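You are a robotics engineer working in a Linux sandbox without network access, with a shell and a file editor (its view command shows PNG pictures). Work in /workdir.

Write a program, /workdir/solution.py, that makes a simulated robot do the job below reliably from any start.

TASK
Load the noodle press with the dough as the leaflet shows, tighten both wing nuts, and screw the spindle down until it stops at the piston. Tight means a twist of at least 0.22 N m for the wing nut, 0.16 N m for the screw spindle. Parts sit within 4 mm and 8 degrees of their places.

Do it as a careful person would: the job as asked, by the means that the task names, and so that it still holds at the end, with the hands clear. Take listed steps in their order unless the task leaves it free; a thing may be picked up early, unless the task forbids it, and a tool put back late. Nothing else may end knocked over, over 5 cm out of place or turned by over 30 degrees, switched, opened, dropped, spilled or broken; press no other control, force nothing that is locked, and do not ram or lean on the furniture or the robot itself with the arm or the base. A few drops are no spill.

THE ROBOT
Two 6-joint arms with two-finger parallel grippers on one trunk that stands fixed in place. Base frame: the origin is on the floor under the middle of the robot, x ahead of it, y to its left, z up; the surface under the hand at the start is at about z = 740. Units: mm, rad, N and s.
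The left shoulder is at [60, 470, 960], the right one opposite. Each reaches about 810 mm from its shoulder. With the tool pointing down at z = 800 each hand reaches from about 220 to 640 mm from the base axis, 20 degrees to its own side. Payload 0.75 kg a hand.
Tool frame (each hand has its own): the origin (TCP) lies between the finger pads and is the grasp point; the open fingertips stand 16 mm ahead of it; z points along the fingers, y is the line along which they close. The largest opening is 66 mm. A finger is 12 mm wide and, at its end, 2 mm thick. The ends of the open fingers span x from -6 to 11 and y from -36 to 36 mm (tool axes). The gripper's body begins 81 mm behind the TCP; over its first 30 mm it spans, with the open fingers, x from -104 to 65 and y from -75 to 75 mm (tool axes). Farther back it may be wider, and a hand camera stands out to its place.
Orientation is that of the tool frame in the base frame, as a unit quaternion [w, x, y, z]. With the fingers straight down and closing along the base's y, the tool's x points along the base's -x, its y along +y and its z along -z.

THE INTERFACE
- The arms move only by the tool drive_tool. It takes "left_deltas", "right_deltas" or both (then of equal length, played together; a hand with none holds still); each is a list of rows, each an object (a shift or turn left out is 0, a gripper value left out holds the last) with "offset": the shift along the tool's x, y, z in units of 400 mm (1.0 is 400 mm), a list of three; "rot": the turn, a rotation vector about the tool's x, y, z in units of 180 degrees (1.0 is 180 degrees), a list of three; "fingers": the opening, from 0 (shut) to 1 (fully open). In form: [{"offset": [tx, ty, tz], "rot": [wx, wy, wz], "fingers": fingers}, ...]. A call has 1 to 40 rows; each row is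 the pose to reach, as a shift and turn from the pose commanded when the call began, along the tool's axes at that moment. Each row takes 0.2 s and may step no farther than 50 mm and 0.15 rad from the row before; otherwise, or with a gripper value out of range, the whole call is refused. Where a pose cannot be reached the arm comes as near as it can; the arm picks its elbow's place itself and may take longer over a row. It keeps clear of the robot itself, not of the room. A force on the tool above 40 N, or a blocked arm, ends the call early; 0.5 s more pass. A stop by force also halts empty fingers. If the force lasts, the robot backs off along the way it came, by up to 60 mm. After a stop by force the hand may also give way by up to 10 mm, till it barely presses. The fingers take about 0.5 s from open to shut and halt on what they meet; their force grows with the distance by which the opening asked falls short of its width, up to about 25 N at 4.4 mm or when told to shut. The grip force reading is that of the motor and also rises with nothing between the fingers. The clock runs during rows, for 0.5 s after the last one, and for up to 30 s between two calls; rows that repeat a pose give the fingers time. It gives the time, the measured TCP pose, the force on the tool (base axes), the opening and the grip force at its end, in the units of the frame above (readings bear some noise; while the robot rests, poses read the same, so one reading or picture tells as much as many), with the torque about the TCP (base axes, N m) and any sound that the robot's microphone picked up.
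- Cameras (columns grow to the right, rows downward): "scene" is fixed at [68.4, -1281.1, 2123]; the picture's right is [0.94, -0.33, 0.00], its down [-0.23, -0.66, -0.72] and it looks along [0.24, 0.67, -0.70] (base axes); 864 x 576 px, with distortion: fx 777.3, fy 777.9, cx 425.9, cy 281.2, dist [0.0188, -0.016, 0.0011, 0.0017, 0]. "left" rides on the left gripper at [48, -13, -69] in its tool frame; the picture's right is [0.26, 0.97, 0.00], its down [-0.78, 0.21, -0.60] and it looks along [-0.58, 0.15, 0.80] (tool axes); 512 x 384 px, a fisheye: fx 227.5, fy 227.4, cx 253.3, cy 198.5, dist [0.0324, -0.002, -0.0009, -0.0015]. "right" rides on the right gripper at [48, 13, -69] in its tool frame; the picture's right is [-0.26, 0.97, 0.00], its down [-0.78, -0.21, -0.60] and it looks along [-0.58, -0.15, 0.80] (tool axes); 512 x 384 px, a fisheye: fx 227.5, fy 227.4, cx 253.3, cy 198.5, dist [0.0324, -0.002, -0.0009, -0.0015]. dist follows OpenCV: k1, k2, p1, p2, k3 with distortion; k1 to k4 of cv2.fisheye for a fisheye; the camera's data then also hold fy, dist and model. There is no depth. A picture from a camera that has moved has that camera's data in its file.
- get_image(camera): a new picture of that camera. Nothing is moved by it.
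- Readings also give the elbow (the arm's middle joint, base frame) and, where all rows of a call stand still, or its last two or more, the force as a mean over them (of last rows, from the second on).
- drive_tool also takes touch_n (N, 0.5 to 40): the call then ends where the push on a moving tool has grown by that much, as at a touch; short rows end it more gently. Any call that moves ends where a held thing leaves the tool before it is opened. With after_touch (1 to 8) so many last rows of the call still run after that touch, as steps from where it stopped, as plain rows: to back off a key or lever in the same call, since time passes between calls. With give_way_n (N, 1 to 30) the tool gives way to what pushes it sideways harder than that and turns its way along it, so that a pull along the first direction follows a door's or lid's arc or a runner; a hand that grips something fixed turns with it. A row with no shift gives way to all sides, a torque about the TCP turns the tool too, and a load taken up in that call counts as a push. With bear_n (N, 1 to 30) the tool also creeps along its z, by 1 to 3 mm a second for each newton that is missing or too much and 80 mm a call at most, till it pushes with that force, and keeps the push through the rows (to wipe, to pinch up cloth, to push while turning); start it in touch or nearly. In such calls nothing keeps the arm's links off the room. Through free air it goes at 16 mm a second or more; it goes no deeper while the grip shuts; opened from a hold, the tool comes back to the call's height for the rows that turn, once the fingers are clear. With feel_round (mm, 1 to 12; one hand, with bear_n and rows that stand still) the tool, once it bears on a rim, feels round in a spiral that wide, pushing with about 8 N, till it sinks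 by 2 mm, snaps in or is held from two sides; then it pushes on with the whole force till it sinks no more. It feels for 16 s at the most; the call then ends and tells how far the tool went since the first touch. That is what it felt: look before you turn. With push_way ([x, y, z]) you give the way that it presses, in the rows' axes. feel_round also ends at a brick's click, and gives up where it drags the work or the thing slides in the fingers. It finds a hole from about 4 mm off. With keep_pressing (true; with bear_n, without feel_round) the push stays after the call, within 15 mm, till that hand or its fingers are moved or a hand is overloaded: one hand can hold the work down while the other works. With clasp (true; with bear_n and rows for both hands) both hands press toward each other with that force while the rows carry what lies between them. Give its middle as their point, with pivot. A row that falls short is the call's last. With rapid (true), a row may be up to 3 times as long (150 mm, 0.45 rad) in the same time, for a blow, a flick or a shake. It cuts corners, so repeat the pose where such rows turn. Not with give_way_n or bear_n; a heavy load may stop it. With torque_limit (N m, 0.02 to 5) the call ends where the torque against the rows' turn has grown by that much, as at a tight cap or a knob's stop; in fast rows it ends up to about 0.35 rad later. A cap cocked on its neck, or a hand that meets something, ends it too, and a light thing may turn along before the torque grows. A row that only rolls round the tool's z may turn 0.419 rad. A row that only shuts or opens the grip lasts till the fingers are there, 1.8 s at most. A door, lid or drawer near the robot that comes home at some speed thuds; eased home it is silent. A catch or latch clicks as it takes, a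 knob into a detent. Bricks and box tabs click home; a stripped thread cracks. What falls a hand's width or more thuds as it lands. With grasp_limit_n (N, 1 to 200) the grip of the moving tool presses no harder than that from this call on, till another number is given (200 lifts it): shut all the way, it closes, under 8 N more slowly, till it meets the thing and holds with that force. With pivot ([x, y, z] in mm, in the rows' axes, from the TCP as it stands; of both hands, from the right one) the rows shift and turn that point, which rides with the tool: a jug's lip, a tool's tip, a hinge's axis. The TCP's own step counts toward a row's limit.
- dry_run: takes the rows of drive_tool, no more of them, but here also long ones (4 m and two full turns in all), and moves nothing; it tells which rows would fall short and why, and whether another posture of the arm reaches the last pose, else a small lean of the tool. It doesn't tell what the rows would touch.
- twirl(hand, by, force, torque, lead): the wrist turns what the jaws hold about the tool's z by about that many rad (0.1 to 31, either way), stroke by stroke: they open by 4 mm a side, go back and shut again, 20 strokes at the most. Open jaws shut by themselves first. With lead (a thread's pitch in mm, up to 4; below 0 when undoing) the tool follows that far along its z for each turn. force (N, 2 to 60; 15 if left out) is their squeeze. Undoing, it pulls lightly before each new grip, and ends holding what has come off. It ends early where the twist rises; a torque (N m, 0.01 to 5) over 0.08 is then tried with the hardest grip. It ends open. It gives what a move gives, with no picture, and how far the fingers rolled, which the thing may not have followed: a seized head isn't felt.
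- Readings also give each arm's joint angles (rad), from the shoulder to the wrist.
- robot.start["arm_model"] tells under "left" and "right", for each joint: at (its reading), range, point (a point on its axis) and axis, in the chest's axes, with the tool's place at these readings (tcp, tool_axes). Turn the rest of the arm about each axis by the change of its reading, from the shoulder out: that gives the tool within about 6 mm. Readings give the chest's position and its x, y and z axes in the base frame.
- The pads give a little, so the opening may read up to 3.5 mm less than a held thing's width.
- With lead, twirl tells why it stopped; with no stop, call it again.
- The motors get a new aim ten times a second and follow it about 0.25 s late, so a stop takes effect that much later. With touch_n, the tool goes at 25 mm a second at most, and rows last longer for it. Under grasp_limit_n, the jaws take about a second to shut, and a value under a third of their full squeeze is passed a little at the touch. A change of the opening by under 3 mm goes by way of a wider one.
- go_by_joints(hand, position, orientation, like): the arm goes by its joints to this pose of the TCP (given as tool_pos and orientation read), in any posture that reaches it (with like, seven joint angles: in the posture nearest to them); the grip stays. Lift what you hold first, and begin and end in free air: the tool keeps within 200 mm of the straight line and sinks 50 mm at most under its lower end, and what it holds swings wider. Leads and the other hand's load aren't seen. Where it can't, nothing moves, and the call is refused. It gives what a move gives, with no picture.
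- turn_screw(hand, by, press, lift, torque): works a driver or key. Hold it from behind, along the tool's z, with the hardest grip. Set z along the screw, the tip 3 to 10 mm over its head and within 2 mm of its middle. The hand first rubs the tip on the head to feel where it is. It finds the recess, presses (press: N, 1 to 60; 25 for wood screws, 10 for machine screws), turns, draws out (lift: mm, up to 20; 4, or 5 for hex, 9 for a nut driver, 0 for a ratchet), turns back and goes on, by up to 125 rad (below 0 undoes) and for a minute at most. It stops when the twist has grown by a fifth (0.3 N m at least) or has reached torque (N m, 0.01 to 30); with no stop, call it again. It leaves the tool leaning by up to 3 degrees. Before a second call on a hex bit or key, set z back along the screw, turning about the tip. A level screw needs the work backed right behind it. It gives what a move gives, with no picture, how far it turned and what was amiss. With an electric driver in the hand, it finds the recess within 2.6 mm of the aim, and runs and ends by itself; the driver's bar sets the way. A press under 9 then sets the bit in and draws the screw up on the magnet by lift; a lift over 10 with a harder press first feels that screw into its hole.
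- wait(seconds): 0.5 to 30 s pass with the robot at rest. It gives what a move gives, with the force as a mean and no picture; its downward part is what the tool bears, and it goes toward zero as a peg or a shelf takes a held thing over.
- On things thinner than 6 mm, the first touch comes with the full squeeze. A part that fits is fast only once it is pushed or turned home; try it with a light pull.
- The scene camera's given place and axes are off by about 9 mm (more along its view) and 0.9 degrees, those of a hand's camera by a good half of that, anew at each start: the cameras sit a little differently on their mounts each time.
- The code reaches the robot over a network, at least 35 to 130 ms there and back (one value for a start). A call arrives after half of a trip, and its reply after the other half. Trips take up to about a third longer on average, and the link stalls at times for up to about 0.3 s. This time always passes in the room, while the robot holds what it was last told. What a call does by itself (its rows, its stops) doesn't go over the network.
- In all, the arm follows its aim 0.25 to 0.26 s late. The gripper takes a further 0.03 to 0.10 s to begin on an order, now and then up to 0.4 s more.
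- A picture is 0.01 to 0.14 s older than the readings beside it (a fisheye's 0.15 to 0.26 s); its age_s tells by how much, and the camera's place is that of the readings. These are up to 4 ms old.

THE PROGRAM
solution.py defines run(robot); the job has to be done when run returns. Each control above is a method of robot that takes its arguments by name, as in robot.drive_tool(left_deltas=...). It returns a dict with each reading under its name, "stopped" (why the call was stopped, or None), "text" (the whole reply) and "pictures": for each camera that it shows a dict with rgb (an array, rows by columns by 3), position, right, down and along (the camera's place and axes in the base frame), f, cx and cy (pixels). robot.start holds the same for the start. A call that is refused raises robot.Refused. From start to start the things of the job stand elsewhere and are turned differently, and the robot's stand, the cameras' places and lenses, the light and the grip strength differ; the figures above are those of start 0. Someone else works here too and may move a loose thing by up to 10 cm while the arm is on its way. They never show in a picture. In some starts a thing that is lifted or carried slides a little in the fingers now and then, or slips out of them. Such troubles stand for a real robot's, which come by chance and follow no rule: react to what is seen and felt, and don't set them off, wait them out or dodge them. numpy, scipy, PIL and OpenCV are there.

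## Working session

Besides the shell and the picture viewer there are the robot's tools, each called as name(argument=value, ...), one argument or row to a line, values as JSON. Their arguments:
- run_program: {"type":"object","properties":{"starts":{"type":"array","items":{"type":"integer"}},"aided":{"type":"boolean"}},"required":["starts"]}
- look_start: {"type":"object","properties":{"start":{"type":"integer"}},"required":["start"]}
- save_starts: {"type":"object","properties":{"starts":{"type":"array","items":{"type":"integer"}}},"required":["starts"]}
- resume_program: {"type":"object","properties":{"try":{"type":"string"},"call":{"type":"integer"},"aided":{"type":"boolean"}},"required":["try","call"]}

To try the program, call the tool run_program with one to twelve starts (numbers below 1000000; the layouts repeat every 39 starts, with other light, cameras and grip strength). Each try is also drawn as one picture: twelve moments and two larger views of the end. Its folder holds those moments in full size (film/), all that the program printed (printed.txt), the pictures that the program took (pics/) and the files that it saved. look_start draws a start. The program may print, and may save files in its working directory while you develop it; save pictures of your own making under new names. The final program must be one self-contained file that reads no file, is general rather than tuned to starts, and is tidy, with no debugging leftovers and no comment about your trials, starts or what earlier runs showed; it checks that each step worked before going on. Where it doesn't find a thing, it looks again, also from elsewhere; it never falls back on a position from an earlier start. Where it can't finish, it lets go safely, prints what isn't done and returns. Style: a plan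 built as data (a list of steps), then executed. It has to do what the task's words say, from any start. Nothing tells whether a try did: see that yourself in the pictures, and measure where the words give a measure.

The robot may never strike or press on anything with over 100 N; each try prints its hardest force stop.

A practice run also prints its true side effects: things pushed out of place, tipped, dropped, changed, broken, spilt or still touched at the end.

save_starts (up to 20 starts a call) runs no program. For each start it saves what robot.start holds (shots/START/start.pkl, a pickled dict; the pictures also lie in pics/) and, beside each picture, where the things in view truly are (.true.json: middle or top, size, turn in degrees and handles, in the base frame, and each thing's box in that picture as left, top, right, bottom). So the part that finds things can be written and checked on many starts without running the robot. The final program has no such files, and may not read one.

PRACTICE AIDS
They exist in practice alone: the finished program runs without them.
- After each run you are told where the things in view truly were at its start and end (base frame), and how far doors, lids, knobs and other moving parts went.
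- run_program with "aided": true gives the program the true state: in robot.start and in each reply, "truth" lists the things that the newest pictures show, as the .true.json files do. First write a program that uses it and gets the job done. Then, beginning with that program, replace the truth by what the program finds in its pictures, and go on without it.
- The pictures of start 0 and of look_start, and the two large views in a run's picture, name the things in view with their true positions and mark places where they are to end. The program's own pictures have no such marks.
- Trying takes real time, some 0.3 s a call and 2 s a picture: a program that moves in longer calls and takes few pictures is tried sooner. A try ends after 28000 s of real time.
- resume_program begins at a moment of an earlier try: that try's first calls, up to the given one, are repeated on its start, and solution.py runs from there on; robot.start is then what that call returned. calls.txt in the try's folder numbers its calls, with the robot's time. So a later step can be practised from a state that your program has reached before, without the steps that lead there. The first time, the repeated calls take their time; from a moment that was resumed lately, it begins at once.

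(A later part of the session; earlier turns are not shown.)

```bash
cd /workdir; cat job.py
```

```text
from geo import *
from kin import *
from est import *
from parts import *
from arm import *
from find import *
from world import *
from plan import *


# ---------------------------------------------------------------- the job

# Places of the left hand for a look over the table (x, y, z, yaw, lean); the right hand mirrors them.
SURVEY = ((330, 330, 1050, 0, 0), (540, 330, 1045, 0, 0.25), (470, 130, 1045, 1.05, 0.2),
          (430, 170, 1045, -0.17, 0.2), (340, 120, 1050, -0.26, 0), (430, 90, 1050, -1.48, 0.1))
TO_FIND = ('barrel', 'dough', 'disc', 'spindle', 'block', 'bar', 'piston', 'saucer', 'leaflet', 'nut 1', 'nut 2')
MOST_LEAD = np.array([8, 8, 0, 0, 0, 0.14])
OFFSETS = lattice((shift_of(X), 4, 33), (shift_of(Y), 4, 33))[:, :3]

Thread = namedtuple('Thread', 'pitch tips leeway opening lift end twist')
THREADS = {'nut': Thread(1.25, 200.0, 2.3, 52, 0, 195, 0.37), 'spindle': Thread(1.75, 254, 4.0, 44, 33, 177, 0.28)}
STROKE_END, WRIST_END = 1.1, 2.9


def other(hand):
    return 'left' if hand == 'right' else 'right'


def rest_pose(hand):
    return pointing((330, 380 * SIDE[hand], 1050), 0)


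class Job:
    def __init__(self, robot):
        self.told = {hand: inverse(read_pose(robot.start, hand)) @ Picture(robot.start['pictures'][hand]).told for hand in SIDE}
        self.estimate = Estimate(self.told)
        self.body, self.world = Body(robot, self.estimate), World(self.estimate)
        self.resting, self.tight, self.home = set(), set(), None

    # ------------------------------------------------------------ moving

    def room(self):
        return Room(self.world.obstacles())

    def route(self, hand, end):
        world, body = self.world, self.body
        load = carry(world.hold, SKINS[kind_of(world.held)]) if world.hand == hand else None
        body.arms[hand].trim[:] = 0
        if body.arms[hand].adrift:
            body.anchor(hand)
        self.resting.discard(hand)
        body.follow({hand: plan_route(self.room(), hand, body.aimed(hand), end, body.width(hand), load) + [end]})

    def rest(self, hand):
        if hand not in self.resting:
            self.route(hand, rest_pose(hand))
            self.resting.add(hand)

    def travel(self, hand, end):
        self.rest(other(hand))
        self.route(hand, end)

    def open(self, hand, opening=OPEN):
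        if abs(self.body.width(hand) - opening) > 2:
            self.body.grip([hand], opening)

    def rise(self, hand, height=RISE):
        self.body.line(hand, lifted(self.body.aimed(hand), height), 9.0)

    # ------------------------------------------------------------ looking

    def find_cameras(self):
        """See where each hand's camera sits, from the fingers wide open and half shut."""
        body = self.body
        body.grip(SIDE, 32)
        narrow = {hand: body.look(hand) for hand in SIDE}
        body.grip(SIDE, OPEN)
        for hand in SIDE:
            wide = body.look(hand) if self.resting else body.first_views[hand]
            tool, share = find_mount([wide, narrow[hand]], inverse(self.told[hand]))
            if share < SURE:
                self.clear()
                raise Trouble('the fingers of the %s hand are not to be made out' % hand)
            self.estimate.set_mount(hand, inverse(tool))

    def views_from(self, hand, poses):
        views = []
        for pose in poses:
            self.travel(hand, pose)
            self.open(hand)
            views.append(self.body.look(hand))
        return views

    def overview(self, shift=(0, 0, 0)):
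        return [view for hand, side in SIDE.items() for view in self.views_from(hand, [
            pointing(np.array([x, side * y, z]) + shift, side * yaw, lean, bearing(hand, (x, side * y)))
            for x, y, z, yaw, lean in SURVEY])]

    def find_stand(self, views):
        world, count = self.world, len(SURVEY)
        if not any(world.find('stand', [views[k]], views) for k in (count - 1, -1, 3, count + 3)):
            raise Trouble('the stand is not to be seen')
        for view in world.best_views(views, 'stand')[:9]:
            world.sight(view, 'stand')

    def survey(self):
        """Look over the table, learn the arms' errors from the stand, and find all the things."""
        world = self.world
        self.clear()
        views = self.overview((-30, 0, 20) if world.slots else (0, 0, 0))
        self.find_stand(views)
        self.home = world.slots['stand']
        world.edge = table_edge(world.sights(views, 'stand'), world.at('stand')[0, 3] - 70)
        for name in TO_FIND:
            world.find(name, views)
        for name in SEATS:
            self.locate(name)

    def locate(self, name):
        """Look for a thing that is missing: first round where it was last seen, then all over the table."""
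        world = self.world
        if name in world.things():
            return
        if name in world.last_seen and name != 'stand':
            place = np.r_[world.last_seen[name][:2, 3], TABLE]
            hand = min(SIDE, key=lambda hand: np.linalg.norm(place - shoulder(hand)))
            if world.find(name, self.views_from(hand, viewpoints(self.room(), hand, place, 220.0, 0.42))):
                return
        views = self.overview((-20, 0, 30))
        if name == 'stand':
            self.find_stand(views)
        elif not world.find(name, views):
            raise Trouble('the %s is not to be seen' % name)

    def confirm(self, view, name, shift):
        """Take in where a thing on the table is now; it is lost if it isn't near its last place."""
        world, pose = self.world, self.world.at(name)
        for doubt in (shift, 3 * shift):
            world.expect_at(name, pose, doubt, doubt / (100 if name == 'stand' else 40))
            if world.sight(view, name) > SURE:
                return
        world.lose(name)

    def check_hold(self, view):
        if not self.world.sight_held(view):
            raise Trouble('the %s is not to be made out in the fingers' % self.world.held)

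    def line_up(self, hand):
        view = self.body.look(hand)
        if self.world.hand == hand:
            self.check_hold(view)
        if self.world.shown(view, 'stand') > 60:
            self.confirm(view, 'stand', 1.5)
        return view

    def vantage(self, hand, pose):
        """A pose over the press; or one beside it, if from there the fingers and their load hide less of the stand."""
        def shown(option):
            return world.shown(self.body.imagine(hand, option), 'stand')

        world, room = self.world, self.room()
        if shown(pose) > 85:
            return pose
        ways = [k * way for way in (pose[:3, 1], np.cross(pose[:3, 1], Z)) for k in (-45, 45)]
        return max([pose] + [option for option in (nudge(pose, shift_of(way + 15 * Z)) for way in ways)
                             if room.merit(hand, [option], self.body.width(hand)) > 7
                             and room.round(carry(option @ world.hold, SKINS[kind_of(world.held)])) > 12], key=shown)

    # ------------------------------------------------------------ taking and placing

    def take(self, name, plan):
        """Take a part up from where it lies."""
        world, body, hand, grip = self.world, self.body, plan.hand, plan.grip
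        if hand is None:
            raise Trouble('there is no room to take hold of the ' + name)
        pose = world.at(name) @ plan.turn
        world.riders.pop(name, None)
        world.expect_at(name, pose, 1, 0.001)

        def target():
            return off_table(world.at(name) @ plan.grasp, grip.floor)

        self.travel(hand, lifted(target(), RISE))
        self.open(hand, grip.opening)
        self.confirm(body.look(hand), name, 3.5)
        body.settle(hand, target(), 2.5, 2.0, RISE - 5)
        self.confirm(body.look(hand), name, 1.5)
        miss = gap(body.tool(hand), target())
        if math.hypot(*miss[:2]) > 2.2 or abs(miss[2]) > 1.8:
            body.settle(hand, target(), 1.8, 1.5)
        hold = inverse(body.tool(hand)) @ world.at(name)
        body.grip([hand], 0, grip.force)
        if not grip.width - 5 < body.width(hand) < grip.width + 3:
            body.grip([hand], grip.opening)
            world.lose(name)
        hold[1, 3] -= carry(hold, Z * (grip.tips + 5))[1]
        world.take_hold(hand, name, grip, hold)
        self.rise(hand)
        self.check_hold(body.look(hand))

    def fetch(self, name):
        """Take a part so that it can be fitted. If no hand can, move the stand, or stand the part up on a better place."""
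        world = self.world
        self.locate(name)
        plan = plan_carry(world.things(), name)
        if plan.merit < 0 and name == 'disc' and (corners := plan_disc_spot(world.things(), world.edge)):
            self.slide(corners)
            plan = plan_carry(world.things(), name)
        elif plan.hand is None or (kind_of(name) == 'nut' and plan.grip.crosswise):
            self.take(name, plan_carry(world.things(), name, to_seat=False))
            self.set_down()
            plan = plan_carry(world.things(), name)
        self.take(name, plan)

    def let_go(self):
        """Open the fingers and draw them off; gives the hand and where the part was let go."""
        world, body, hand, grip = self.world, self.body, self.world.hand, self.world.grip
        pose = body.tool(hand) @ world.hold
        body.grip([hand], grip.release)
        if body.width(hand) < (grip.width + grip.release) / 2:
            body.grip([hand], 0, grip.force)
            raise Trouble('the fingers have no room to open')
        world.hand = world.held = None
        return hand, pose

    def set_down(self, keep_off=None):
        """Stand the held part on the table: well aside of some points, or else where it can be taken to be fitted."""
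        world, hand, name, things = self.world, self.world.hand, self.world.held, self.world.things()
        places = list(itertools.islice(free_places(
            world.obstacles(), name, hand, world.hold, world.edge, 200 if keep_off is None else 400, keep_off), 25))
        if not places:
            raise Trouble('there is no free place for the ' + name)
        place, tool = next((entry for entry in places if keep_off is None and SEATS[name].on in things
                            and plan_carry({**things, name: entry[0]}, name, 2.0).hand), places[0])
        pose = tool @ world.hold
        self.travel(hand, lifted(tool, RISE))
        world.sight_held(self.body.look(hand))
        self.body.settle(hand, lifted(pose, -1) @ inverse(world.hold), 6.0, 2.5, RISE - 5)
        self.let_go()
        world.expect_at(name, place, 2, 0.05)
        self.rise(hand)
        self.confirm(self.body.look(hand), name, 2.5)

    def insert(self, name):
        """Bring the held part over its seat and lower it in; where it stands on the rim, lift it and try beside."""
        world, body, hand, seat = self.world, self.body, self.world.hand, SEATS[name]
        planned = world.hold
        merit, yaw = plan_put(self.room(), world.things(), name, hand, world.grip, planned)
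        if merit < -2:
            raise Trouble('the %s is held so that it cannot be fitted' % name)

        def part(height, aside=0 * Z):
            slip = 0 if name == 'bar' else yaw_of(inverse(planned) @ world.hold)
            return nudge(seat_pose(world.things(), name, height, yaw + slip), shift_of(aside))

        def tool(height, aside=0 * Z):
            return part(height, aside) @ inverse(world.hold)

        over = tool(seat.entry + 25)
        lookout = self.vantage(hand, over)
        self.travel(hand, lookout)
        self.line_up(hand)
        if lookout is not over:
            self.travel(hand, tool(seat.entry + 25))
        above, bias, spread = max(seat.entry, seat.release) + 9, np.zeros(3), np.linalg.norm(OFFSETS, axis=1)
        chance = np.exp(-(spread / 0.8) ** 2 / 2) + 0.04 * np.exp(-(spread / 2.5) ** 2 / 2)
        for count in range(18):
            if count % 3 == 0:
                body.alight(hand, tool(above))
                body.learn(hand, 0.5 if count == 0 else 0.2)
                self.line_up(hand)
            if seat.release > seat.entry:
                body.settle(hand, tool(seat.release), 0.7, 1.3)
                return
            aim = OFFSETS[cv2.GaussianBlur(chance.reshape(33, 33), (0, 0), 2.5).argmax()]
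            body.alight(hand, tool(seat.entry - 6.5, aim + bias), 15.0)
            reached = gap(body.tool(hand) @ world.hold, part(seat.entry))[:3]
            if reached[2] < -2.5:
                self.check_hold(body.look(hand))
                pose = body.tool(hand) @ world.hold
                if gap(pose, part(seat.entry))[2] < -2.5 and tilt_of(pose) < 0.1:
                    body.line(hand, tool(seat.release, aim + bias), 5.0)
                    return
            chance *= 1 - 0.85 * (np.linalg.norm(OFFSETS - reached * [1, 1, 0], axis=1) < seat.play)
            bias += 0.4 * (aim - reached) * [1, 1, 0]
            body.line(hand, lifted(body.aimed(hand), 15.0))
        raise Trouble('the %s does not go in' % name)

    def on_seat(self, name, height, like):
        """A part's pose in the stand's frame when it is at that height on its seat, turned as in a given pose."""
        back = inverse(self.world.at('stand'))
        return back @ seat_pose(self.world.things(), name, height, yaw_of(back @ like))

    def sits(self, name, view, height):
        """Whether a view shows a part on its seat at about that height."""
        world, seat = self.world, SEATS[name]
        spin = 0.001 if name in ROUND else 0.005 if name == 'bar' else 0.08
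        if not world.sight_rider(view, name, spin):
            return False
        pose, want = world.riders[name], self.on_seat(name, height, world.at(name))
        miss = gap(pose, want)
        if math.hypot(*miss[:2]) > seat.play + 2 or abs(miss[2]) > 3.5 or tilt_of(pose) > (0.25 if seat.rest > 185 else 0.1):
            return False
        if seat.rest < 185:
            world.riders[name] = nudge(want, shift_of(np.clip(miss[:3], -seat.play, seat.play) * [1, 1, 0]))
        return True

    def check_seat(self, name, height):
        """See that a part sits on its seat: from where the last hand is, else from other sides."""
        world, expected = self.world, self.world.riders[name]
        hand = 'right' if 'left' in self.resting else 'left'
        for pose in [None] + viewpoints(self.room(), hand, world.at(name)[:3, 3], 110.0, 0.2):
            if pose is not None:
                self.travel(hand, pose)
                self.open(hand)
            world.riders[name] = expected
            if self.sits(name, self.line_up(hand), height):
                return
        if world.riders[name] is expected:
            world.lose(name)
        raise Misplaced('the %s does not sit right' % name)

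    def load(self, name):
        """Bring a part to its seat on the press."""
        world, seat = self.world, SEATS[name]
        self.locate('stand')
        if name in world.riders:
            with contextlib.suppress(Misplaced):
                return self.check_seat(name, seat.rest)
        if world.held != name:
            self.fetch(name)
        self.insert(name)
        hand, pose = self.let_go()
        world.riders[name] = self.on_seat(name, seat.rest, pose)
        self.rise(hand)
        self.check_seat(name, seat.rest)

    # ------------------------------------------------------------ sliding the press

    def slide(self, corners):
        """Take the stand by both posts and slide it along a way, bearing most of its weight."""
        world, body = self.world, self.body
        grasps = plan_holds(world.things(), world.riders, corners)
        if grasps is None:
            raise Trouble('there is no room to take hold of the stand')
        for hand in SIDE:
            self.rest(hand)
            self.open(hand, POST_OPENING)
        for hand in SIDE:
            self.route(hand, world.at('stand') @ grasps[hand] @ frame(-Z * BACK_OFF))
            self.line_up(hand)
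            body.line(hand, world.at('stand') @ grasps[hand], 9.0)
        corners = [world.at('stand'), *corners[1:]]
        body.grip(SIDE, 0)
        posts = {hand: carry(inverse(body.tool(hand)) @ corners[0], (0, side * STUD_SPACING, 135)) for hand, side in SIDE.items()}

        def felt():
            left, right = (carry(body.tool(hand), posts[hand]) for hand in SIDE)
            return upright(*(left + right)[:2] / 2, TABLE, math.atan2(right[0] - left[0], left[1] - right[1]))

        def pull(poses):
            body.follow({hand: [pose @ grasps[hand] for pose in poses + poses[-1:]] for hand in SIDE})

        try:
            if not all(9 < body.width(hand) < 17 for hand in SIDE):
                raise Trouble('the fingers have missed a post')
            borne, lead = [lifted(pose, 6) for pose in corners], np.zeros(6)
            pull(slide_path(corners[:1] + borne[:1], 3.0) + slide_path(borne))
            for _ in range(4):
                miss = gap(felt(), corners[-1])
                if (math.hypot(*miss[:2]) < 2.5 and abs(miss[5]) < 0.035) or max(map(body.force, SIDE)) > 19:
                    break
                lead = np.clip(lead - np.clip(0.8 * miss, -MOST_LEAD / 2, MOST_LEAD / 2), -MOST_LEAD, MOST_LEAD)
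                pull([nudge(borne[-1], lead)] * 2)
            pull([lifted(nudge(corners[-1], lead * height / 6), height) for height in (4, 2, 0)])
        finally:
            world.expect_at('stand', felt(), 3, 0.04)
            body.grip(SIDE, POST_OPENING)
            body.follow({hand: between(body.aimed(hand), body.aimed(hand) @ frame(-Z * BACK_OFF), 5) for hand in SIDE})
        for hand in SIDE:
            self.confirm(body.look(hand), 'stand', 3.0)

    def draw_near(self):
        """Slide the press to where the right hand can stand upright over the screws."""
        world = self.world
        self.locate('stand')
        if in_screwing_reach(world.at('stand'), 4.0):
            return
        corners, blockers = plan_work_spot(world.things(), world.riders, world.edge)
        if corners is None:
            raise Trouble('there is no free place for the press within reach')
        for name in blockers:
            if world.held != name:
                self.locate(name)
                self.take(name, plan_carry(world.things(), name, hands=['right'], to_seat=False))
            self.set_down(swept(corners))
        self.slide(corners)
        if not in_screwing_reach(world.at('stand'), 4.0):
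            raise Trouble('the press is not yet within reach')

    def push_home(self):
        """Slide the press back to where it stood."""
        world = self.world
        self.locate('stand')
        for slack in (4, 6, 15):
            home, things = self.estimate.pose(self.home), world.things()
            miss = gap(things['stand'], home)
            if math.hypot(*miss[:2]) < slack and abs(miss[5]) < slack / 60:
                return
            others = [name for name in world.slots if name != 'stand']
            self.slide(min(ways_between(things['stand'], home), key=lambda corners: len(in_the_way(things, others, corners))))

    # ------------------------------------------------------------ screwing

    def wrist(self):
        return read_joints(self.body.reply, 'right')[5]

    def twist(self):
        return self.body.reply['right_wrist_torque'][2]

    def tighten(self, thread, idle):
        """Turn on in small steps with the hardest grip; gives whether the twist has become enough."""
        body = self.body
        body.grip(['right'], 0)
        while self.wrist() < WRIST_END:
            short = idle + thread.twist - self.twist()
            if short < 0:
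                body.roll('right', -0.02)
                return True
            body.roll('right', float(np.clip(short / 2, 0.03, 0.12)))
        return False

    def screw_grasp(self, name, leaning=False):
        """The right hand's pose on the hub of a part, upright on its thread or leaning as seen, to begin a stroke."""
        part, tips = self.world.at(name), TABLE + THREADS[kind_of(name)].tips
        x, y, _ = carry(part, Z * (tips + 8 - part[2, 3])) if leaning else seat_pose(self.world.things(), name, 0, 0)[:3, 3]
        poses = [upright(x, y, tips, yaw_of(part) + half) @ pinch(0, 0, 0, pad=0.5) for half in (0, math.pi)]
        best_start = STROKE_END - 0.75 * math.pi + self.estimate.offsets('right')[5]
        return min(poses, key=lambda pose: abs(joints_for('right', pose)[5] - best_start))

    def stroke(self, name, idles):
        """Grip a part's hub and turn it to the end of a stroke, or till it is tight; gives whether it is."""
        world, body, thread, first = self.world, self.body, THREADS[kind_of(name)], len(idles) == 1
        grasp = self.screw_grasp(name, first)
        miss = gap(body.tool('right'), grasp)
        if math.hypot(*miss[:2]) > 1.7 or abs(miss[2]) > thread.leeway or abs(miss[5]) > 0.25:
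            body.settle('right', grasp, 1.2, 0.7 * thread.leeway, max(miss[2] - 4, 10))
        body.grip(['right'], 0, 15)
        if not 13 < body.width('right') < 22:
            raise Trouble('the fingers have missed the ' + name)
        if np.linalg.norm(gap(grasp, self.screw_grasp(name))[:2]) > 1.5:
            body.line('right', self.screw_grasp(name))
        start, before, tight = self.wrist(), world.at(name), False
        if body.roll('right', STROKE_END - start, torque_limit=0.12):
            tight = self.tighten(thread, np.median(idles))
        else:
            idles.append(self.twist())
        turned = self.wrist() - start
        height = before[2, 3] - TABLE - thread.pitch * turned / (2 * math.pi)
        world.riders[name] = self.on_seat(name, height, nudge(before, spin_of(-turned * Z)))
        body.grip(['right'], thread.opening)
        return tight

    def screw(self, name):
        """Turn a part down its thread in half turns until it is tight."""
        world, body, hand, thread, idles = self.world, self.body, 'right', THREADS[kind_of(name)], [0.1]
        self.locate('stand')
        if name not in world.riders:
            self.load(name)
        elif name in self.tight:
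            with contextlib.suppress(Misplaced):
                return self.check_seat(name, thread.end)
        self.travel(hand, lifted(self.screw_grasp(name), 35))
        self.open(hand, thread.opening)
        for count in range(26):
            if (count == 0 or count % 3 == 1) and not world.sight_rider(self.line_up(hand), name, 0.08):
                world.lose(name)
            if self.stroke(name, idles):
                self.tight.add(name)
                self.rise(hand)
                return self.check_seat(name, thread.end)
            if thread.lift or gap(body.tool(hand), self.screw_grasp(name))[2] < -thread.leeway:
                self.rise(hand, max(thread.lift, 10))
            body.roll(hand, joints_for(hand, self.screw_grasp(name))[5] - joints_for(hand, body.aimed(hand))[5])
        raise Trouble('the %s does not become tight' % name)

    # ------------------------------------------------------------ ending and mending

    def clear(self):
        for hand in SIDE:
            self.rest(hand)

    def recover(self, trouble):
        """Take the hands off the work after a step has gone wrong, and note what has been let fall."""
        world, body = self.world, self.body
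        if world.held and (isinstance(trouble, Slipped) or body.width(world.hand) < world.grip.width - 7):
            name, pose = world.held, body.tool(world.hand) @ world.hold
            world.last_seen[name], world.hand, world.held = upright(*pose[:2, 3], TABLE, yaw_of(pose)), None, None
            with contextlib.suppress(KeyError, Misplaced):
                seated = self.on_seat(name, SEATS[name].rest, pose)
                if np.linalg.norm(gap(world.at('stand') @ seated, pose)[:2]) < 10:
                    world.riders[name] = seated
        for hand in SIDE.keys() - self.resting:
            if world.hand != hand and (body.reply[hand + '_finger_force'] > 5 or body.width(hand) < 25):
                body.grip([hand], min(max(body.width(hand) + 12, 34), OPEN))
            if body.aimed(hand)[2, 3] < 1010:
                self.rise(hand, 25.0)

    def attempt(self, action, *arguments):
        """Do a step, with several tries; gives the last trouble if it can't be done."""
        trouble = None
        for count in range(7):
            try:
                if trouble:
                    self.recover(trouble)
                    if self.world.held and count > 1:
                        self.set_down()
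                action(self, *arguments)
                return None
            except (Trouble, self.body.robot.Refused) as new:
                trouble = new
        return trouble

    def give_up(self):
        if self.world.held:
            self.set_down()
        self.clear()


PLAN = [
    ('find where the cameras sit on the hands', Job.find_cameras),
    ('find the press and its parts', Job.survey),
    ('lay the disc in the ring', Job.load, 'disc'),
    ('stand the barrel on the disc', Job.load, 'barrel'),
    ('put the dough into the barrel', Job.load, 'dough'),
    ('set the piston on the dough', Job.load, 'piston'),
    ('slide the press within reach for screwing', Job.draw_near),
    ('lay the bridge bar on the posts', Job.load, 'bar'),
    ('set the first wing nut on its stud', Job.load, 'nut 1'),
    ('tighten the first wing nut', Job.screw, 'nut 1'),
    ('set the second wing nut on its stud', Job.load, 'nut 2'),
    ('tighten the second wing nut', Job.screw, 'nut 2'),
    ('set the spindle into the bar', Job.load, 'spindle'),
    ('screw the spindle down to the piston', Job.screw, 'spindle'),
    ('slide the press back to its place', Job.push_home),
    ('take the hands clear', Job.clear),
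]


def run(robot):
    job = Job(robot)
    for number, (words, *step) in enumerate(PLAN):
        trouble = job.attempt(*step)
        if trouble:
            job.attempt(Job.give_up)
            print('Could not %s: %s.' % (words, trouble))
            print('Not done: %s.' % '; '.join(words for words, *_ in PLAN[number:]))
            return
    print('The press is loaded, and the wing nuts and the spindle are tight.')
```

```bash
cd /workdir; cat plan.py world.py
```

```text
from geo import *
from kin import *
from parts import *
from arm import *


# ---------------------------------------------------------------- room to move

PLATE = box(IRON, (-500, -640, 0), (197, 640, 862))
TENT = Hull(DOUGH, [(x, y, z) for y in (-212, 212) for x, z in ((-98, 0), (75, 268), (100, 0))])
AMPLE, RISE = 12.0, 35.0


@functools.lru_cache(None)
def hand_shape(hand, width):
    """The gripper with its camera and the wrist behind it: the faces of each convex piece, and points on their edges."""
    y = -13 * SIDE[hand]
    solids = [solid for solid in fingers_shape(width) if isinstance(solid, Hull)][::2]
    solids += [box(FINGER, (-27, k * (width / 2 + 7), -80), (28, k * (width / 2 + 27), -41)) for k in (-1, 1)]
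    solids += [box(FINGER, low, high) for low, high in (
        ((-25, -75, -105), (25, 75, -76)), ((25, y - 15, -98), (66, y + 15, -72)),
        ((-38, -38, -235), (38, 38, -85)), ((-113, -25, -145), (-35, 25, -97)))]
    firsts = np.cumsum([0] + [len(solid.faces) for solid in solids[:-1]])
    return np.vstack([solid.faces for solid in solids]), firsts, skin(solids, 40.0)


def over_table(hand, pose, width):
    """How near the gripper comes to the table, its fingertips counting as 10 mm shorter."""
    edges = hand_shape(hand, round(width))[2]
    return (carry(pose, edges)[:, 2] - TABLE + 10 * (edges[:, 2] > 0)).min()


def comfort(hand, pose, far=597.0):
    """How easily an arm holds a pose: zero at best, and very low where it can't."""
    q, span = np.abs(joints_for(hand, pose)), stretch(hand, pose)
    if not (215 < span < far and q[1] < 1.185 and q[3] < 2.72 and 0.25 < q[4] < 2.1 and q[5] < 2.72):
        return -999.0
    return -0.7 * q[3] - 0.2 * q[5] - max(0.0, span - 560) / 15 - 40 * max(0.0, q[1] - 1.1)


class Room:
    """All that a hand has to keep clear of."""

    def __init__(self, things, *skip):
        self.points = np.vstack([-1e3 * Z] + [carry(pose, SKINS[kind_of(name)]) for name, pose in things.items()
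                                              if name not in skip + ('leaflet',)])
        self.tree = cKDTree(self.points)
        self.walls = [PLATE.faces] + ([TENT.faces @ inverse(things['leaflet'])] if 'leaflet' in things else [])

    def off_walls(self, points):
        return min((points @ faces[:, :3].T + faces[:, 3]).max(axis=1).min() for faces in self.walls)

    def round(self, points, far=30.0):
        """How near some points come to anything but the table."""
        return min(self.tree.query(points, distance_upper_bound=far)[0].min(), self.off_walls(points), far)

    def round_hand(self, hand, pose, width):
        """How near the gripper and the forearm come to anything; the fingertips may come close to the table."""
        faces, firsts, edges = hand_shape(hand, round(width))
        points = carry(inverse(pose), self.points)
        points = points[(points[:, 2] < 40) & (np.abs(points[:, 1]) < 100) & (np.abs(points[:, 0] + 25) < 115)]
        depths = np.maximum.reduceat(points @ faces[:, :3].T + faces[:, 3], firsts, axis=1)
        elbow, wrist = chain(hand, joints_for(hand, pose))[1][2:4]
        return min(depths.min(initial=25.0), self.off_walls(carry(pose, edges)), over_table(hand, pose, width),
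                   self.round(np.linspace(wrist, elbow, 8), 70.0) - 42)

    def merit(self, hand, poses, width):
        """How good some poses are to pass through, by the least room and the least comfort among them."""
        ease = min(comfort(hand, pose, 601) for pose in poses)
        return ease if ease < -99 else ease / 2 + min([AMPLE] + [self.round_hand(hand, pose, width) for pose in poses])


def eased(poses, shift=38.0, spin=0.125):
    """Where along a list of poses, from 0 to 1, the rows lie that start and end gently."""
    steps = np.array([gap(b, a) for a, b in zip(poses, poses[1:])])
    cost = np.maximum(np.linalg.norm(steps[:, :3], axis=1) / shift, np.linalg.norm(steps[:, 3:], axis=1) / spin)
    run = np.r_[0, np.cumsum(cost + 1e-6)]
    count = np.arange(1, math.ceil(run[-1]) + 4)
    speed = np.minimum(np.minimum(count, count[::-1]), 3)
    return np.interp(np.cumsum(speed) / speed.sum() * run[-1], run, np.linspace(0, 1, len(poses)))


ARCHES = list(itertools.product((0, 25, 50, 110, 190, 300), (0, 110, 240), (0, 130), (0, 130, 240, -130, -240)))


def arch(hand, start, end, height, back, inward, front):
    """Rows along a curve in the joints' space that bulges up, back along the tool and toward the shoulder, and ends along x."""
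    top = max(start[2, 3], end[2, 3]) + height
    handles = [nudge(pose, shift_of(min(top - pose[2, 3], 2.5 * height) * Z - back * pose[:3, 2] - front * (pose is end) * X
                                    - inward * unit((pose[:3, 3] - shoulder(hand)) * [1, 1, 0]))) for pose in (start, end)]
    knots = np.array([joints_for(hand, pose) for pose in (start, *handles, end)])

    def along(times):
        return [chain(hand, np.array([(1 - t) ** 3, 3 * t * (1 - t) ** 2, 3 * t * t * (1 - t), t ** 3]) @ knots)[0] for t in times]

    return along(eased(along(np.linspace(0, 1, 25))))


def plan_route(room, hand, start, end, width, load=None):
    """Rows along a low arch that leaves room for the hand and for the points of its load, slower where it is tight."""
    def room_at(pose):
        q, points = np.abs(joints_for(hand, pose)), None if load is None else carry(pose, load)
        free = np.inf if load is None else min(room.round(points), points[:, 2].min() - TABLE)
        return min(free, room.round_hand(hand, pose, width)) - 99 * (q[1] > 1.21 or q[4] < 0.12 or max(q[3], q[5]) > 2.9)

    def cost(bulge):
        return np.abs(bulge) @ ((1, 1, 1, 1.5) if load is None else (2, 1.5, 0.7, 0.5)) / 70

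    ends, best = [(pose, min(room_at(pose), 13.0)) for pose in (start, end)], (-np.inf, None, None, None)
    fewest = len(arch(hand, start, end, 0, 0, 0, 0))
    for bulge in sorted(ARCHES, key=cost):
        if -cost(bulge) < best[0]:
            break
        poses = arch(hand, start, end, *bulge)
        frees = [room_at(pose) for pose in poses]
        needs = [min(22.0, *(free - 1 + 0.12 * np.linalg.norm(gap(pose, other)[:3]) for other, free in ends)) for pose in poses]
        spare = min(np.subtract(frees, needs))
        merit = min(spare, 0) - cost(bulge) - max(len(poses) - fewest - 8, 0) / 10
        best = max(best, (merit, spare, poses, frees), key=lambda entry: entry[0])
    _, spare, poses, frees = best
    if spare < -12 and min(frees) < 5:
        raise Trouble('no clear way for the %s hand' % hand)
    return [row for a, b, free in zip([start] + poses, poses, frees) for row in between(a, b, rows_needed(a, b, max(2 * free - 10, 10), 1))]


def viewpoints(room, hand, place, distance, best_lean):
    """Poses from which a hand's camera sees a place, each from another side."""
    toward, poses = bearing(hand, place), []
    for swing, aside in ((0, 0), (1.3, -0.7), (-1.3, 0.7)):
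        leans = sorted(np.arange(0.2, 1.0, 0.1), key=lambda lean: abs(lean - best_lean))
        for lean, back in itertools.product(leans, (distance, distance + 60, distance + 120)):
            pose = pointing(place, toward + swing, lean, toward + aside) @ frame(-Z * back)
            if comfort(hand, pose) > -99 and room.round_hand(hand, pose, OPEN) > 22:
                poses.append(pose)
                break
    return poses


# ---------------------------------------------------------------- how each part is held, and where it goes

# Heights are those of the fingertips over a part's foot; cost is how much less a grip is liked.
Grip = namedtuple('Grip', 'tips ahead width opening release force ways leans floor cost along crosswise sides',
                  defaults=((-63, 63), 1.0, 0, 0, False, (0,)))
GRIPS = {
    'disc': [Grip(-3, 11.5, 53, 66, 63, 200, 24, (-49, 35), -1.5),
             Grip(0, 11.5, 48, 62, 63, 200, 24, (-49, 35), cost=5, along=16)],
    'barrel': [Grip(50, 8, 53.6, 66, 62, 200, 24, (-77, 77))],
    'dough': [Grip(29, 8, 44, 62, 53, 15, 24, (-77, 77))],
    'piston': [Grip(27, 8, 17.8, 42, 28, 200, 24, (-77, 77))],
    'bar': [Grip(2, 11, 25, 46, 38, 200, 2)],
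    'nut': [Grip(3, 10, 17.7, 40, 34, 200, 2), Grip(9, 10, 39, 56, 52, 15, 2, (-77, 77), 0.0, 9, crosswise=True)],
    'spindle': [Grip(68, 6, 18, 44, 34, 200, 2), Grip(72, 6, 12.8, 40, 30, 200, 2, cost=6.5, along=26, sides=range(-18, 19, 6)),
                Grip(33, 8, 12, 34, 28, 200, 2, (-77, 77), cost=14, crosswise=True)],
}

Seat = namedtuple('Seat', 'on y entry release rest play yaws')
ANY_YAW = np.radians(np.arange(-180, 180, 10))
SEATS = {
    'disc': Seat('stand', 0, RING_TOP, RING_TOP + 4.5, LEDGE, 1.2, ANY_YAW),
    'barrel': Seat('stand', 0, RING_TOP, 85.5, 87, 0.9, ANY_YAW),
    'dough': Seat('barrel', 0, 157, 138, 87, 2.5, ANY_YAW),
    'piston': Seat('barrel', 0, 157, 134, 132, 0.9, ANY_YAW),
    'bar': Seat('stand', 0, STUD_TOP, SHOULDER - 0.5, SHOULDER, 0.9, np.radians([-90, 90])),
    'nut 1': Seat('stand', STUD_SPACING, STUD_TOP, 201, 202, 0.8, np.radians([-120, -90, -60])),
    'nut 2': Seat('stand', -STUD_SPACING, STUD_TOP, 201, 202, 0.8, np.radians([60, 90, 120])),
    'spindle': Seat('bar', 0, 201, 187, 188, 1.0, ANY_YAW),
}
Carry = namedtuple('Carry', 'merit hand grip turn grasp yaw', defaults=[None] * 5)


def pinch(tips, ahead, lean, side=0.0, pad=4.0):
    """The tool's pose on a thing's axis: fingertips at that height, closing along y, leant about y and then about x."""
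    axes = turn(X * side) @ pointing((0, 0, 0), 0, lean)[:3, :3]
    lowest = min((axes @ [x, 0, 15.3])[2] for x in (-1, 9))
    return frame(Z * (tips - lowest + 14 * abs(side)) - axes @ [pad, 0, ahead] * [1, 1, 0], axes)


def off_table(pose, floor):
    """The tool's pose, raised as far as its fingertips need to be that high over the table."""
    return lifted(pose, max(0.0, TABLE + floor - carry(pose, [(-1, 0, 15.3), (9, 0, 15.3)])[:, 2].min()))


def seat_pose(things, name, height, yaw):
    """A part's pose at that height over its seat."""
    stand, seat = things['stand'], SEATS[name]
    x, y, _ = carry(inverse(stand), things[seat.on][:3, 3])
    return stand @ upright(x, y + seat.y, height, yaw)


def plan_put(room, things, name, hand, grip, hold):
    """The best turn of a held part on its seat, after its merit."""
    seat = SEATS[name]
    heights = seat.release + 6, seat.release + RISE, seat.entry + 25
    return max((room.merit(hand, [seat_pose(things, name, height, yaw) @ inverse(hold) for height in heights],
                           grip.release), yaw) for yaw in seat.yaws)


def like_turns(name, ways):
    """The turns that leave a part as it looks: about its axis, and for some end over end."""
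    turns = [upright(0, 0, 0, 2 * math.pi * k / ways) for k in range(ways)]
    if name in ('disc', 'barrel', 'dough'):
        turns += [frame(Z * SHAPES[name][0].length, turn(X * math.pi)) @ spin for spin in turns]
    return turns


def plan_carry(things, name, least=-16.0, hands=tuple(SIDE), to_seat=True):
    """The hand and the grasp that leave the most room where a part is taken and where it goes, with the least lean."""
    room, best = Room(things, name), Carry(least)
    options = [(grip.cost + abs(lean) / 12 + 1.5 * (lean > 10) + abs(side) / 2.5, math.radians(lean), math.radians(side), grip)
               for grip in GRIPS[kind_of(name)] for lean in range(grip.leans[0], grip.leans[1] + 1, 7) for side in grip.sides]
    for (cost, lean, side, grip), hand in itertools.product(sorted(options, key=lambda option: option[0]), hands):
        if AMPLE - cost < best.merit + 0.5:
            break
        turns = like_turns(name, grip.ways)
        grasp = upright(-np.sign(lean) * grip.along, 0, 0, grip.crosswise * math.pi / 2) @ pinch(grip.tips, grip.ahead, lean, side)
        takes = [off_table(things[name] @ like @ grasp, grip.floor) for like in turns]
        merits = np.array([room.merit(hand, [pose, lifted(pose, RISE)], grip.opening)
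                           if pose[2, 2] < -0.3 and abs(pose[2, 1]) < 0.5 else -999 for pose in takes])
        if merits.max() > max(best.merit + cost, 0):
            if to_seat:
                merit, yaw = plan_put(room, things, name, hand, grip, inverse(grasp))
                roll = joints_for(hand, seat_pose(things, name, SEATS[name].entry, yaw) @ grasp)[5]
            else:
                merit, yaw, roll = min(over_table(hand, STANDING @ grasp, OPEN), AMPLE + 6) - 6, 0.0, 0.0
            k = np.argmax(merits - [0.5 * abs(joints_for(hand, pose)[5] - roll) + 20 * abs(pose[2, 1]) for pose in takes])
            if min(merit, merits[k]) > max(best.merit + cost, 0):
                best = Carry(min(merit, merits[k]) - cost, hand, grip, turns[k], grasp, yaw)
    return best


# ---------------------------------------------------------------- sliding the press

POST_OPENING, BACK_OFF = 38.0, 45.0


def slide_path(corners, pace=12.0):
    """The stand's poses from corner to corner, a row for each."""
    return [pose for a, b in zip(corners, corners[1:]) for pose in between(a, b, rows_needed(a, b, pace, 0.05))]


def with_stand_at(things, riders, pose):
    moved = pose @ inverse(things['stand'])
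    return {name: moved @ place if name == 'stand' or name in riders else place for name, place in things.items()}


def plan_post_grasp(things, riders, hand, corners):
    """The best grasp on a hand's post for the whole way, in the stand's frame, after its merit."""
    side, best = SIDE[hand], (-99.0, None)
    path = corners[:1] + slide_path(corners, 60.0)
    rooms = [Room(with_stand_at(things, riders, pose)) for pose in path]
    for height, lean, heading in itertools.product((135, 120), (-40, -55, -70, 40, 55, 70), range(35, 111, 15)):
        yaw = math.radians(-side * heading + 180 * (lean < 0))
        grasp = upright(0, side * STUD_SPACING, 0, yaw) @ pinch(height, 6, math.radians(lean))
        merit = np.inf
        for k, (room, pose) in enumerate(zip(rooms, path)):
            backs = (0, BACK_OFF) if k in (0, len(path) - 1) else (0,)
            merit = min(merit, room.merit(hand, [pose @ grasp @ frame(-Z * back) for back in backs], POST_OPENING))
            if merit <= best[0]:
                break
        best = max(best, (merit, grasp), key=lambda entry: entry[0])
    return best


def ways_between(start, goal):
    """The stand's ways to a goal, as lists of corners: straight, or round one corner."""
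    return ([start, goal], [start, upright(goal[0, 3], start[1, 3], TABLE, yaw_of(start)), goal],
            [start, upright(start[0, 3], goal[1, 3], TABLE, yaw_of(goal)), goal])


def swept(corners):
    """Points of the stand's lower part all along a way, and of the table under it at the end."""
    legs = SKINS['stand'][SKINS['stand'][:, 2] < 100][::3]
    return np.vstack([carry(pose, legs) for pose in slide_path(corners)[1:]] + [carry(corners[-1], legs * [1, 1, 0.1])])


def in_the_way(things, names, corners):
    """Those of the named things that the stand would come too near on its way."""
< truncated lines 278-285 >
...ost_grasp(things, riders, hand, corners) for hand in SIDE}
    return {hand: grasp for hand, (_, grasp) in grasps.items()} if all(merit > 2 for merit, _ in grasps.values()) else None


def in_screwing_reach(stand, slack=0.0):
    """Whether the right hand, pointing straight down, reaches both studs and well over the spindle."""
    spots = carry(stand, [(0, STUD_SPACING, 245), (0, -STUD_SPACING, 245), (0, 0, 305)])
    return all(380 < stretch('right', pointing(spot, 0)) < 592 + slack for spot in spots)


def spots_round(start, edge, far_x, far_y, far_turn):
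    """Places for the stand with all feet on the table; the nearest first."""
    steps = lattice((shift_of(X), far_x, far_x // 10 + 1), (shift_of(Y), far_y, far_y // 10 + 1),
                    (spin_of(Z), far_turn, round(8 * far_turn) + 1))
    spots = (nudge(start, step) for step in sorted(steps, key=lambda step: np.linalg.norm(step[:2]) + 60 * abs(step[5])))
    return (spot for spot in spots if carry(spot, SKINS['stand'])[:, 0].min() > edge + 18)


SMALL_PARTS = ('bar', 'nut 1', 'nut 2')


def plan_work_spot(things, riders, edge):
    """The way to a place where the rest can be fitted, and the small parts that have to be set aside for it."""
    others, best = [name for name in things if name != 'stand' and name not in riders], (np.inf, None, None)
    spots = filter(in_screwing_reach, spots_round(things['stand'], edge, 260, 300, 0.25))
    for count, spot in enumerate(itertools.islice(spots, 40)):
        if count > best[0]:
            break
        layout = with_stand_at(things, riders, spot)
        ways = [(in_the_way(things, others, corners), corners) for corners in ways_between(things['stand'], spot)]
        ways = [(blockers, corners) for blockers, corners in ways if set(blockers) <= set(SMALL_PARTS)]
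        if not ways:
            continue
        blockers, corners = min(ways, key=lambda way: len(way[0]))
        if count + 20 * len(blockers) >= best[0]:
            continue
        for name in SMALL_PARTS:
            if name not in blockers and plan_carry(layout, name, 4.0).hand is None:
                blockers.append(name)
            layout[name] = seat_pose(layout, name, SEATS[name].rest, math.pi / 2)
        cost = count + 20 * len(blockers) + 4 * max(0.0, 6 - plan_carry(layout, 'spindle').merit)
        if cost < best[0] and plan_holds({name: things[name] for name in things if name not in blockers}, riders, corners):
            best = (cost, corners, blockers)
    return best[1:]


def plan_disc_spot(things, edge):
    """The shortest way of the empty stand to a place where the disc can be laid in, or None."""
    start, others = things['stand'], [name for name in things if name != 'stand']
    for spot in itertools.islice(spots_round(start, edge, 100, 100, 0.5), 1, 250):
        if (not in_the_way(things, others, [start, spot]) and plan_carry({**things, 'stand': spot}, 'disc', 1.0).hand
                and plan_holds(things, (), [start, spot])):
            return [start, spot]
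    return None


def free_places(things, name, hand, hold, edge, aside, keep_off=None):
    """Where a held part can be stood on the table, nearest to that far aside first, each with the tool's pose for it.

    The piston may be let go aslant, since it rocks upright on its wide foot.
    """
    room, points = Room(things, name), SKINS[kind_of(name)]
    taken = cKDTree(np.vstack([room.points] + ([] if keep_off is None else [keep_off])) * [1, 1, 0])
    for step in sorted(lattice((shift_of(X), 210, 15), (shift_of(Y), 210, 15)), key=np.linalg.norm):
        for yaw, slant in itertools.product(np.radians(range(-150, 180, 60)), (0, 0.3, -0.3) if name == 'piston' else (0,)):
            place = upright(370 + step[0], aside * SIDE[hand] + step[1], TABLE, yaw)
            pose, outline = place @ frame(axes=turn(hold[1, :3] * slant)), carry(place, points)
            tool = lifted(pose, TABLE - carry(pose, points)[:, 2].min()) @ inverse(hold)
            if (outline[:, 0].min() > max(edge + 40, 270) and np.abs(outline[:, 1]).max() < 540 and room.off_walls(outline) > 50
                    and taken.query(outline * [1, 1, 0])[0].min() > 45 and room.merit(hand, [tool, lifted(tool, RISE)], OPEN) > 6):
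                yield place, tool
                break
from geo import *
from kin import *
from est import *
from parts import *
from find import *
from arm import *


# ---------------------------------------------------------------- what is known to be where

SURE, SURE_OF_DOUGH = 0.4, 0.28
HOLD_DOUBTS = ((0.4, 0.25, 0.4, 0.003, 0.004, 0.004), (0.5, 0.25, 3, 0.008, 0.03, 0.04), (2.5, 0.4, 3, 0.03, 0.06, 0.05))
DISC_DOUBTS = ((0.4, 0.25, 0.4, 0.003, 0.004, 0.004), (0.3, 0.25, 2, 0.06, 0.06, 0.004), (1.2, 0.4, 3, 0.08, 0.1, 0.004))


class World:
    """The things found so far: those on the table, those that ride on the stand, and the one in a hand."""

    def __init__(self, estimate):
        self.estimate, self.slots, self.riders, self.last_seen, self.edge = estimate, {}, {}, {}, GRID_X[0]
        self.fallen, self.hand, self.held, self.grip, self.hold, self.first_hold = set(), None, None, None, None, None

    def at(self, name):
        if name in self.riders:
            return self.at('stand') @ self.riders[name]
        if name not in self.slots:
            raise Misplaced('the %s is missing' % name)
        return self.estimate.pose(self.slots[name])

    def things(self):
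        return {name: self.at(name) for name in (*self.slots, *(self.riders if 'stand' in self.slots else ()))}

    def forget(self, name):
        self.slots.pop(name, None)
        self.riders.pop(name, None)
        self.fallen.discard(name)

    def lose(self, name):
        """Note that a thing is missing; till it is found, the hands still keep clear of where it was."""
        self.last_seen.update(self.things())
        self.forget(name)
        raise Misplaced('the %s is not where it was' % name)

    def obstacles(self):
        return {name: pose for name, pose in {**self.last_seen, **self.things()}.items() if name != self.held}

    def expect_at(self, name, pose, shift, spin):
        """Take a thing to rest within about shift and spin of this pose, whatever was seen of it before."""
        lift, tilt = (min(shift / 2, 1.0), min(spin, 0.04)) if name in self.fallen else (0.3, 0.002)
        spin = 0.001 if name in ROUND and name not in self.fallen else spin
        self.slots[name] = self.estimate.add(pose, np.array([shift, shift, lift, tilt, tilt, spin]), self.slots.get(name))

    def scene(self, view, *skip):
        """The fingers and the known things, in a view's camera frame."""
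        back, mount = inverse(self.estimate.camera(view)), inverse(self.estimate.mount(view.hand))
        scene = [(SHAPES[kind_of(name)], back @ pose) for name, pose in self.things().items() if name not in skip]
        if self.hand == view.hand and self.held not in skip:
            scene.append((SHAPES[kind_of(self.held)], mount @ self.hold))
        return scene + [(fingers_shape(view.width), mount)]

    def model(self, view, name):
        """The solids by which a thing is known, and the rest of the scene; the bar under both nuts counts with the stand."""
        if name == 'stand' and {'bar', 'nut 1', 'nut 2'} <= self.riders.keys():
            return SHAPES[name] + [Placed(solid, self.riders['bar']) for solid in SHAPES['bar']], self.scene(view, name, 'bar')
        return (IN_SHADE if name in self.fallen else SHAPES)[kind_of(name)], self.scene(view, name)

    def sight(self, view, name, least=SURE):
        """Look for a thing on the table near where it is expected, take in what is seen, and give how well it fits."""
        (pose, spread), (solids, others) = self.estimate.expect(view, self.slots[name]), self.model(view, name)
        seen, share, information = hunt(view.picture, solids, pose, spread, others)
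        if share > least:
            self.estimate.note(view, self.slots[name], seen, information)
        return share

    def find_on(self, view, name, carrier, pose, pivot, doubts):
        """A thing's pose on its carrier, or None, and whether it has moved: a wider doubt has to fit clearly better.

        The carrier's pose is in the camera's frame; the doubts are along the thing's own axes, and about the pivot.
        """
        guess, scene = carrier @ pose, self.scene(view, name)
        spread = block_diag(guess[:3, :3], guess[:3, :3])
        spread[:3, 3:] = np.cross(guess[:3, :3].T, guess[:3, 3] - carry(carrier, pivot)).T
        best, least, moved = None, SURE_OF_DOUGH if name == 'dough' else SURE, False
        for count, doubt in enumerate(doubts):
            seen, share, _ = hunt(view.picture, IN_SHADE[kind_of(name)], guess, spread * doubt, scene)
            if share > least:
                best, moved = inverse(carrier) @ seen, count > 0
            least = max(least + 0.03 * (best is not None), share + 0.065 + 0.03 * count)
            if least > 0.87:
                break
        return best, moved

    def take_hold(self, hand, name, grip, hold):
        self.forget(name)
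        self.hand, self.held, self.grip, self.hold, self.first_hold = hand, name, grip, hold, hold

    def sight_held(self, view):
        tool, doubts = inverse(self.estimate.mount(view.hand)), np.array(DISC_DOUBTS if self.held == 'disc' else HOLD_DOUBTS)
        doubts = doubts[:, [1, 0, 2, 4, 3, 5]] if self.grip.crosswise else doubts
        hold, moved = self.find_on(view, self.held, tool, self.first_hold, (4, 0, 8), doubts)
        if hold is not None:
            self.hold, self.first_hold = hold, hold if moved else self.first_hold
        return hold is not None

    def sight_rider(self, view, name, spin):
        doubts = [(0.25, 0.25, 0.5, 0.004, 0.004, spin), (0.7, 0.7, 1.5, 0.025, 0.025, 2 * spin), (2, 2, 4, 0.06, 0.06, 4 * spin)]
        stand, pose = inverse(self.estimate.camera(view)) @ self.at('stand'), self.riders[name]
        pose, _ = self.find_on(view, name, stand, pose, pose[:3, 3], doubts)
        if pose is not None:
            self.riders[name] = pose
        return pose is not None

    def shown(self, view, name):
        """How many points of a thing's outline a view should show."""
        solids, others = self.model(view, name)
        return len(Edges(view.picture, solids, inverse(self.estimate.camera(view)) @ self.at(name), others).points)

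    def best_views(self, views, name):
        """The views in the order of how much of a thing's outline they should show, and how large."""
        return sorted(views, key=lambda view: -self.shown(view, name) / np.linalg.norm(
            gap(self.estimate.camera(view), self.at(name))[:3]))

    def sights(self, views, *skip):
        """What the views show beside the known things; before those to skip, other stuffs than their own count too."""
        sights = []
        for view in views:
            camera, clear = self.estimate.camera(view), unhidden(view.picture, self.scene(view, *skip))
            like = likeness(view.picture, camera, clear)
            like[WOOD] *= unhidden(view.picture, self.scene(view))
            sights.append((view.picture, camera, clear, like))
        return sights

    def free_cells(self, kind):
        """The cells of the grid where a thing of this kind may be: on the table, near enough, and not in another."""
        near = np.min([np.linalg.norm(GRID - shoulder(hand) * [1, 1, 0], axis=-1) for hand in SIDE], axis=0)
        free = (GRID[..., 0] > self.edge + 8) & (np.abs(GRID[..., 1]) < 660) & (near < (950 if kind == 'leaflet' else 790))
        for name, pose in self.things().items():
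            if name in ('barrel', 'dough', 'piston'):
                free &= np.linalg.norm(GRID[..., :2] - pose[:2, 3], axis=-1) > 36
        return free

    def guesses(self, name, views):
        """Poses that the views suggest for a thing, each with its score and how unusual a rest it is; the likeliest first.

        A part that is lost may also lie on the table, or lean on other things near its last place.
        """
        kind, last = kind_of(name), self.last_seen.get(name)
        layer, free = layers_in(self.sights(views, *['block'] * (kind in ('disc', 'spindle')))), self.free_cells(kind)

        def likeliest(rests, cells, lifts, count):
            found = [guess for rest, period in rests for guess in likely_poses(layer, kind, rest, period, cells, count, lifts)]
            return sorted(found, key=lambda guess: (0 if last is None else np.linalg.norm(gap(guess[0], last)[:2]) / 2000) - guess[1])

        yield from ((pose, score, 0) for pose, score in likeliest(RESTS[kind], free, [0], 16)[:16])
        if last is not None and name == 'stand':
            yield last, 0.3, 0
        if last is None or kind not in FALLEN:
            return
        for pose, score in likeliest(FALLEN[kind], free, [0], 4)[:16]:
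            yield self.refined(name, pose, (6, 6, 0.3, 0.01, 0.01, 0.15), views), score, 1
        layer = layers_in(self.sights(views, 'block', 'saucer', *['stand'] * (kind not in ('nut', 'spindle'))))
        top = 200 if np.linalg.norm(gap(self.obstacles()['stand'], last)[:2]) < 110 else 40
        near = np.linalg.norm(GRID[..., :2] - last[:2, 3], axis=-1) < 110
        for pose, score in likeliest(any_rests(kind), near, np.arange(0, top, LAYER), 3)[:24]:
            yield self.refined(name, pose, (6, 6, 6, 0.1, 0.1, 0.1), views), score, 2

    def refined(self, name, pose, doubt, views):
        self.expect_at(name, pose, 3, 0.08)
        shots = [(view.picture, self.estimate.camera(view), IN_SHADE[kind_of(name)], self.scene(view, name))
                 for view in self.best_views(views, name)[:4]]
        for _ in range(2):
            pose, _ = fit_all(shots, pose, np.array(doubt), pose)
        return pose

    def find(self, name, views, checks=None):
        """Search for a thing in some views and prove it in the checks; gives whether it was found."""
        checks, lost = checks or views, name in self.last_seen

        def suppose(pose, unusual):
            self.fallen |= {name} if unusual else set()
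            self.expect_at(name, pose, *((0.7, 0.015) if unusual else (10 if name == 'leaflet' else 3, 0.08)))
            return self.best_views(checks, name)[:5 if lost else 3]

        self.forget(name)
        best, found = SURE + 0.15, None
        for pose, score, unusual in self.guesses(name, views):
            share = np.mean([self.sight(view, name, 1) * min(self.shown(view, name) / 50, 1) for view in suppose(pose, unusual)])
            merit = share + (0.15 - 0.04 * unusual + 0.1 * score if lost else 0.5 * score)
            self.forget(name)
            if merit > best and share > SURE * lost:
                best, found = merit, (pose, unusual)
            if share > (0.85 if lost else 0.7):
                break
        for view in suppose(*found)[:3] if found else ():
            self.sight(view, name)
        return bool(found)
```

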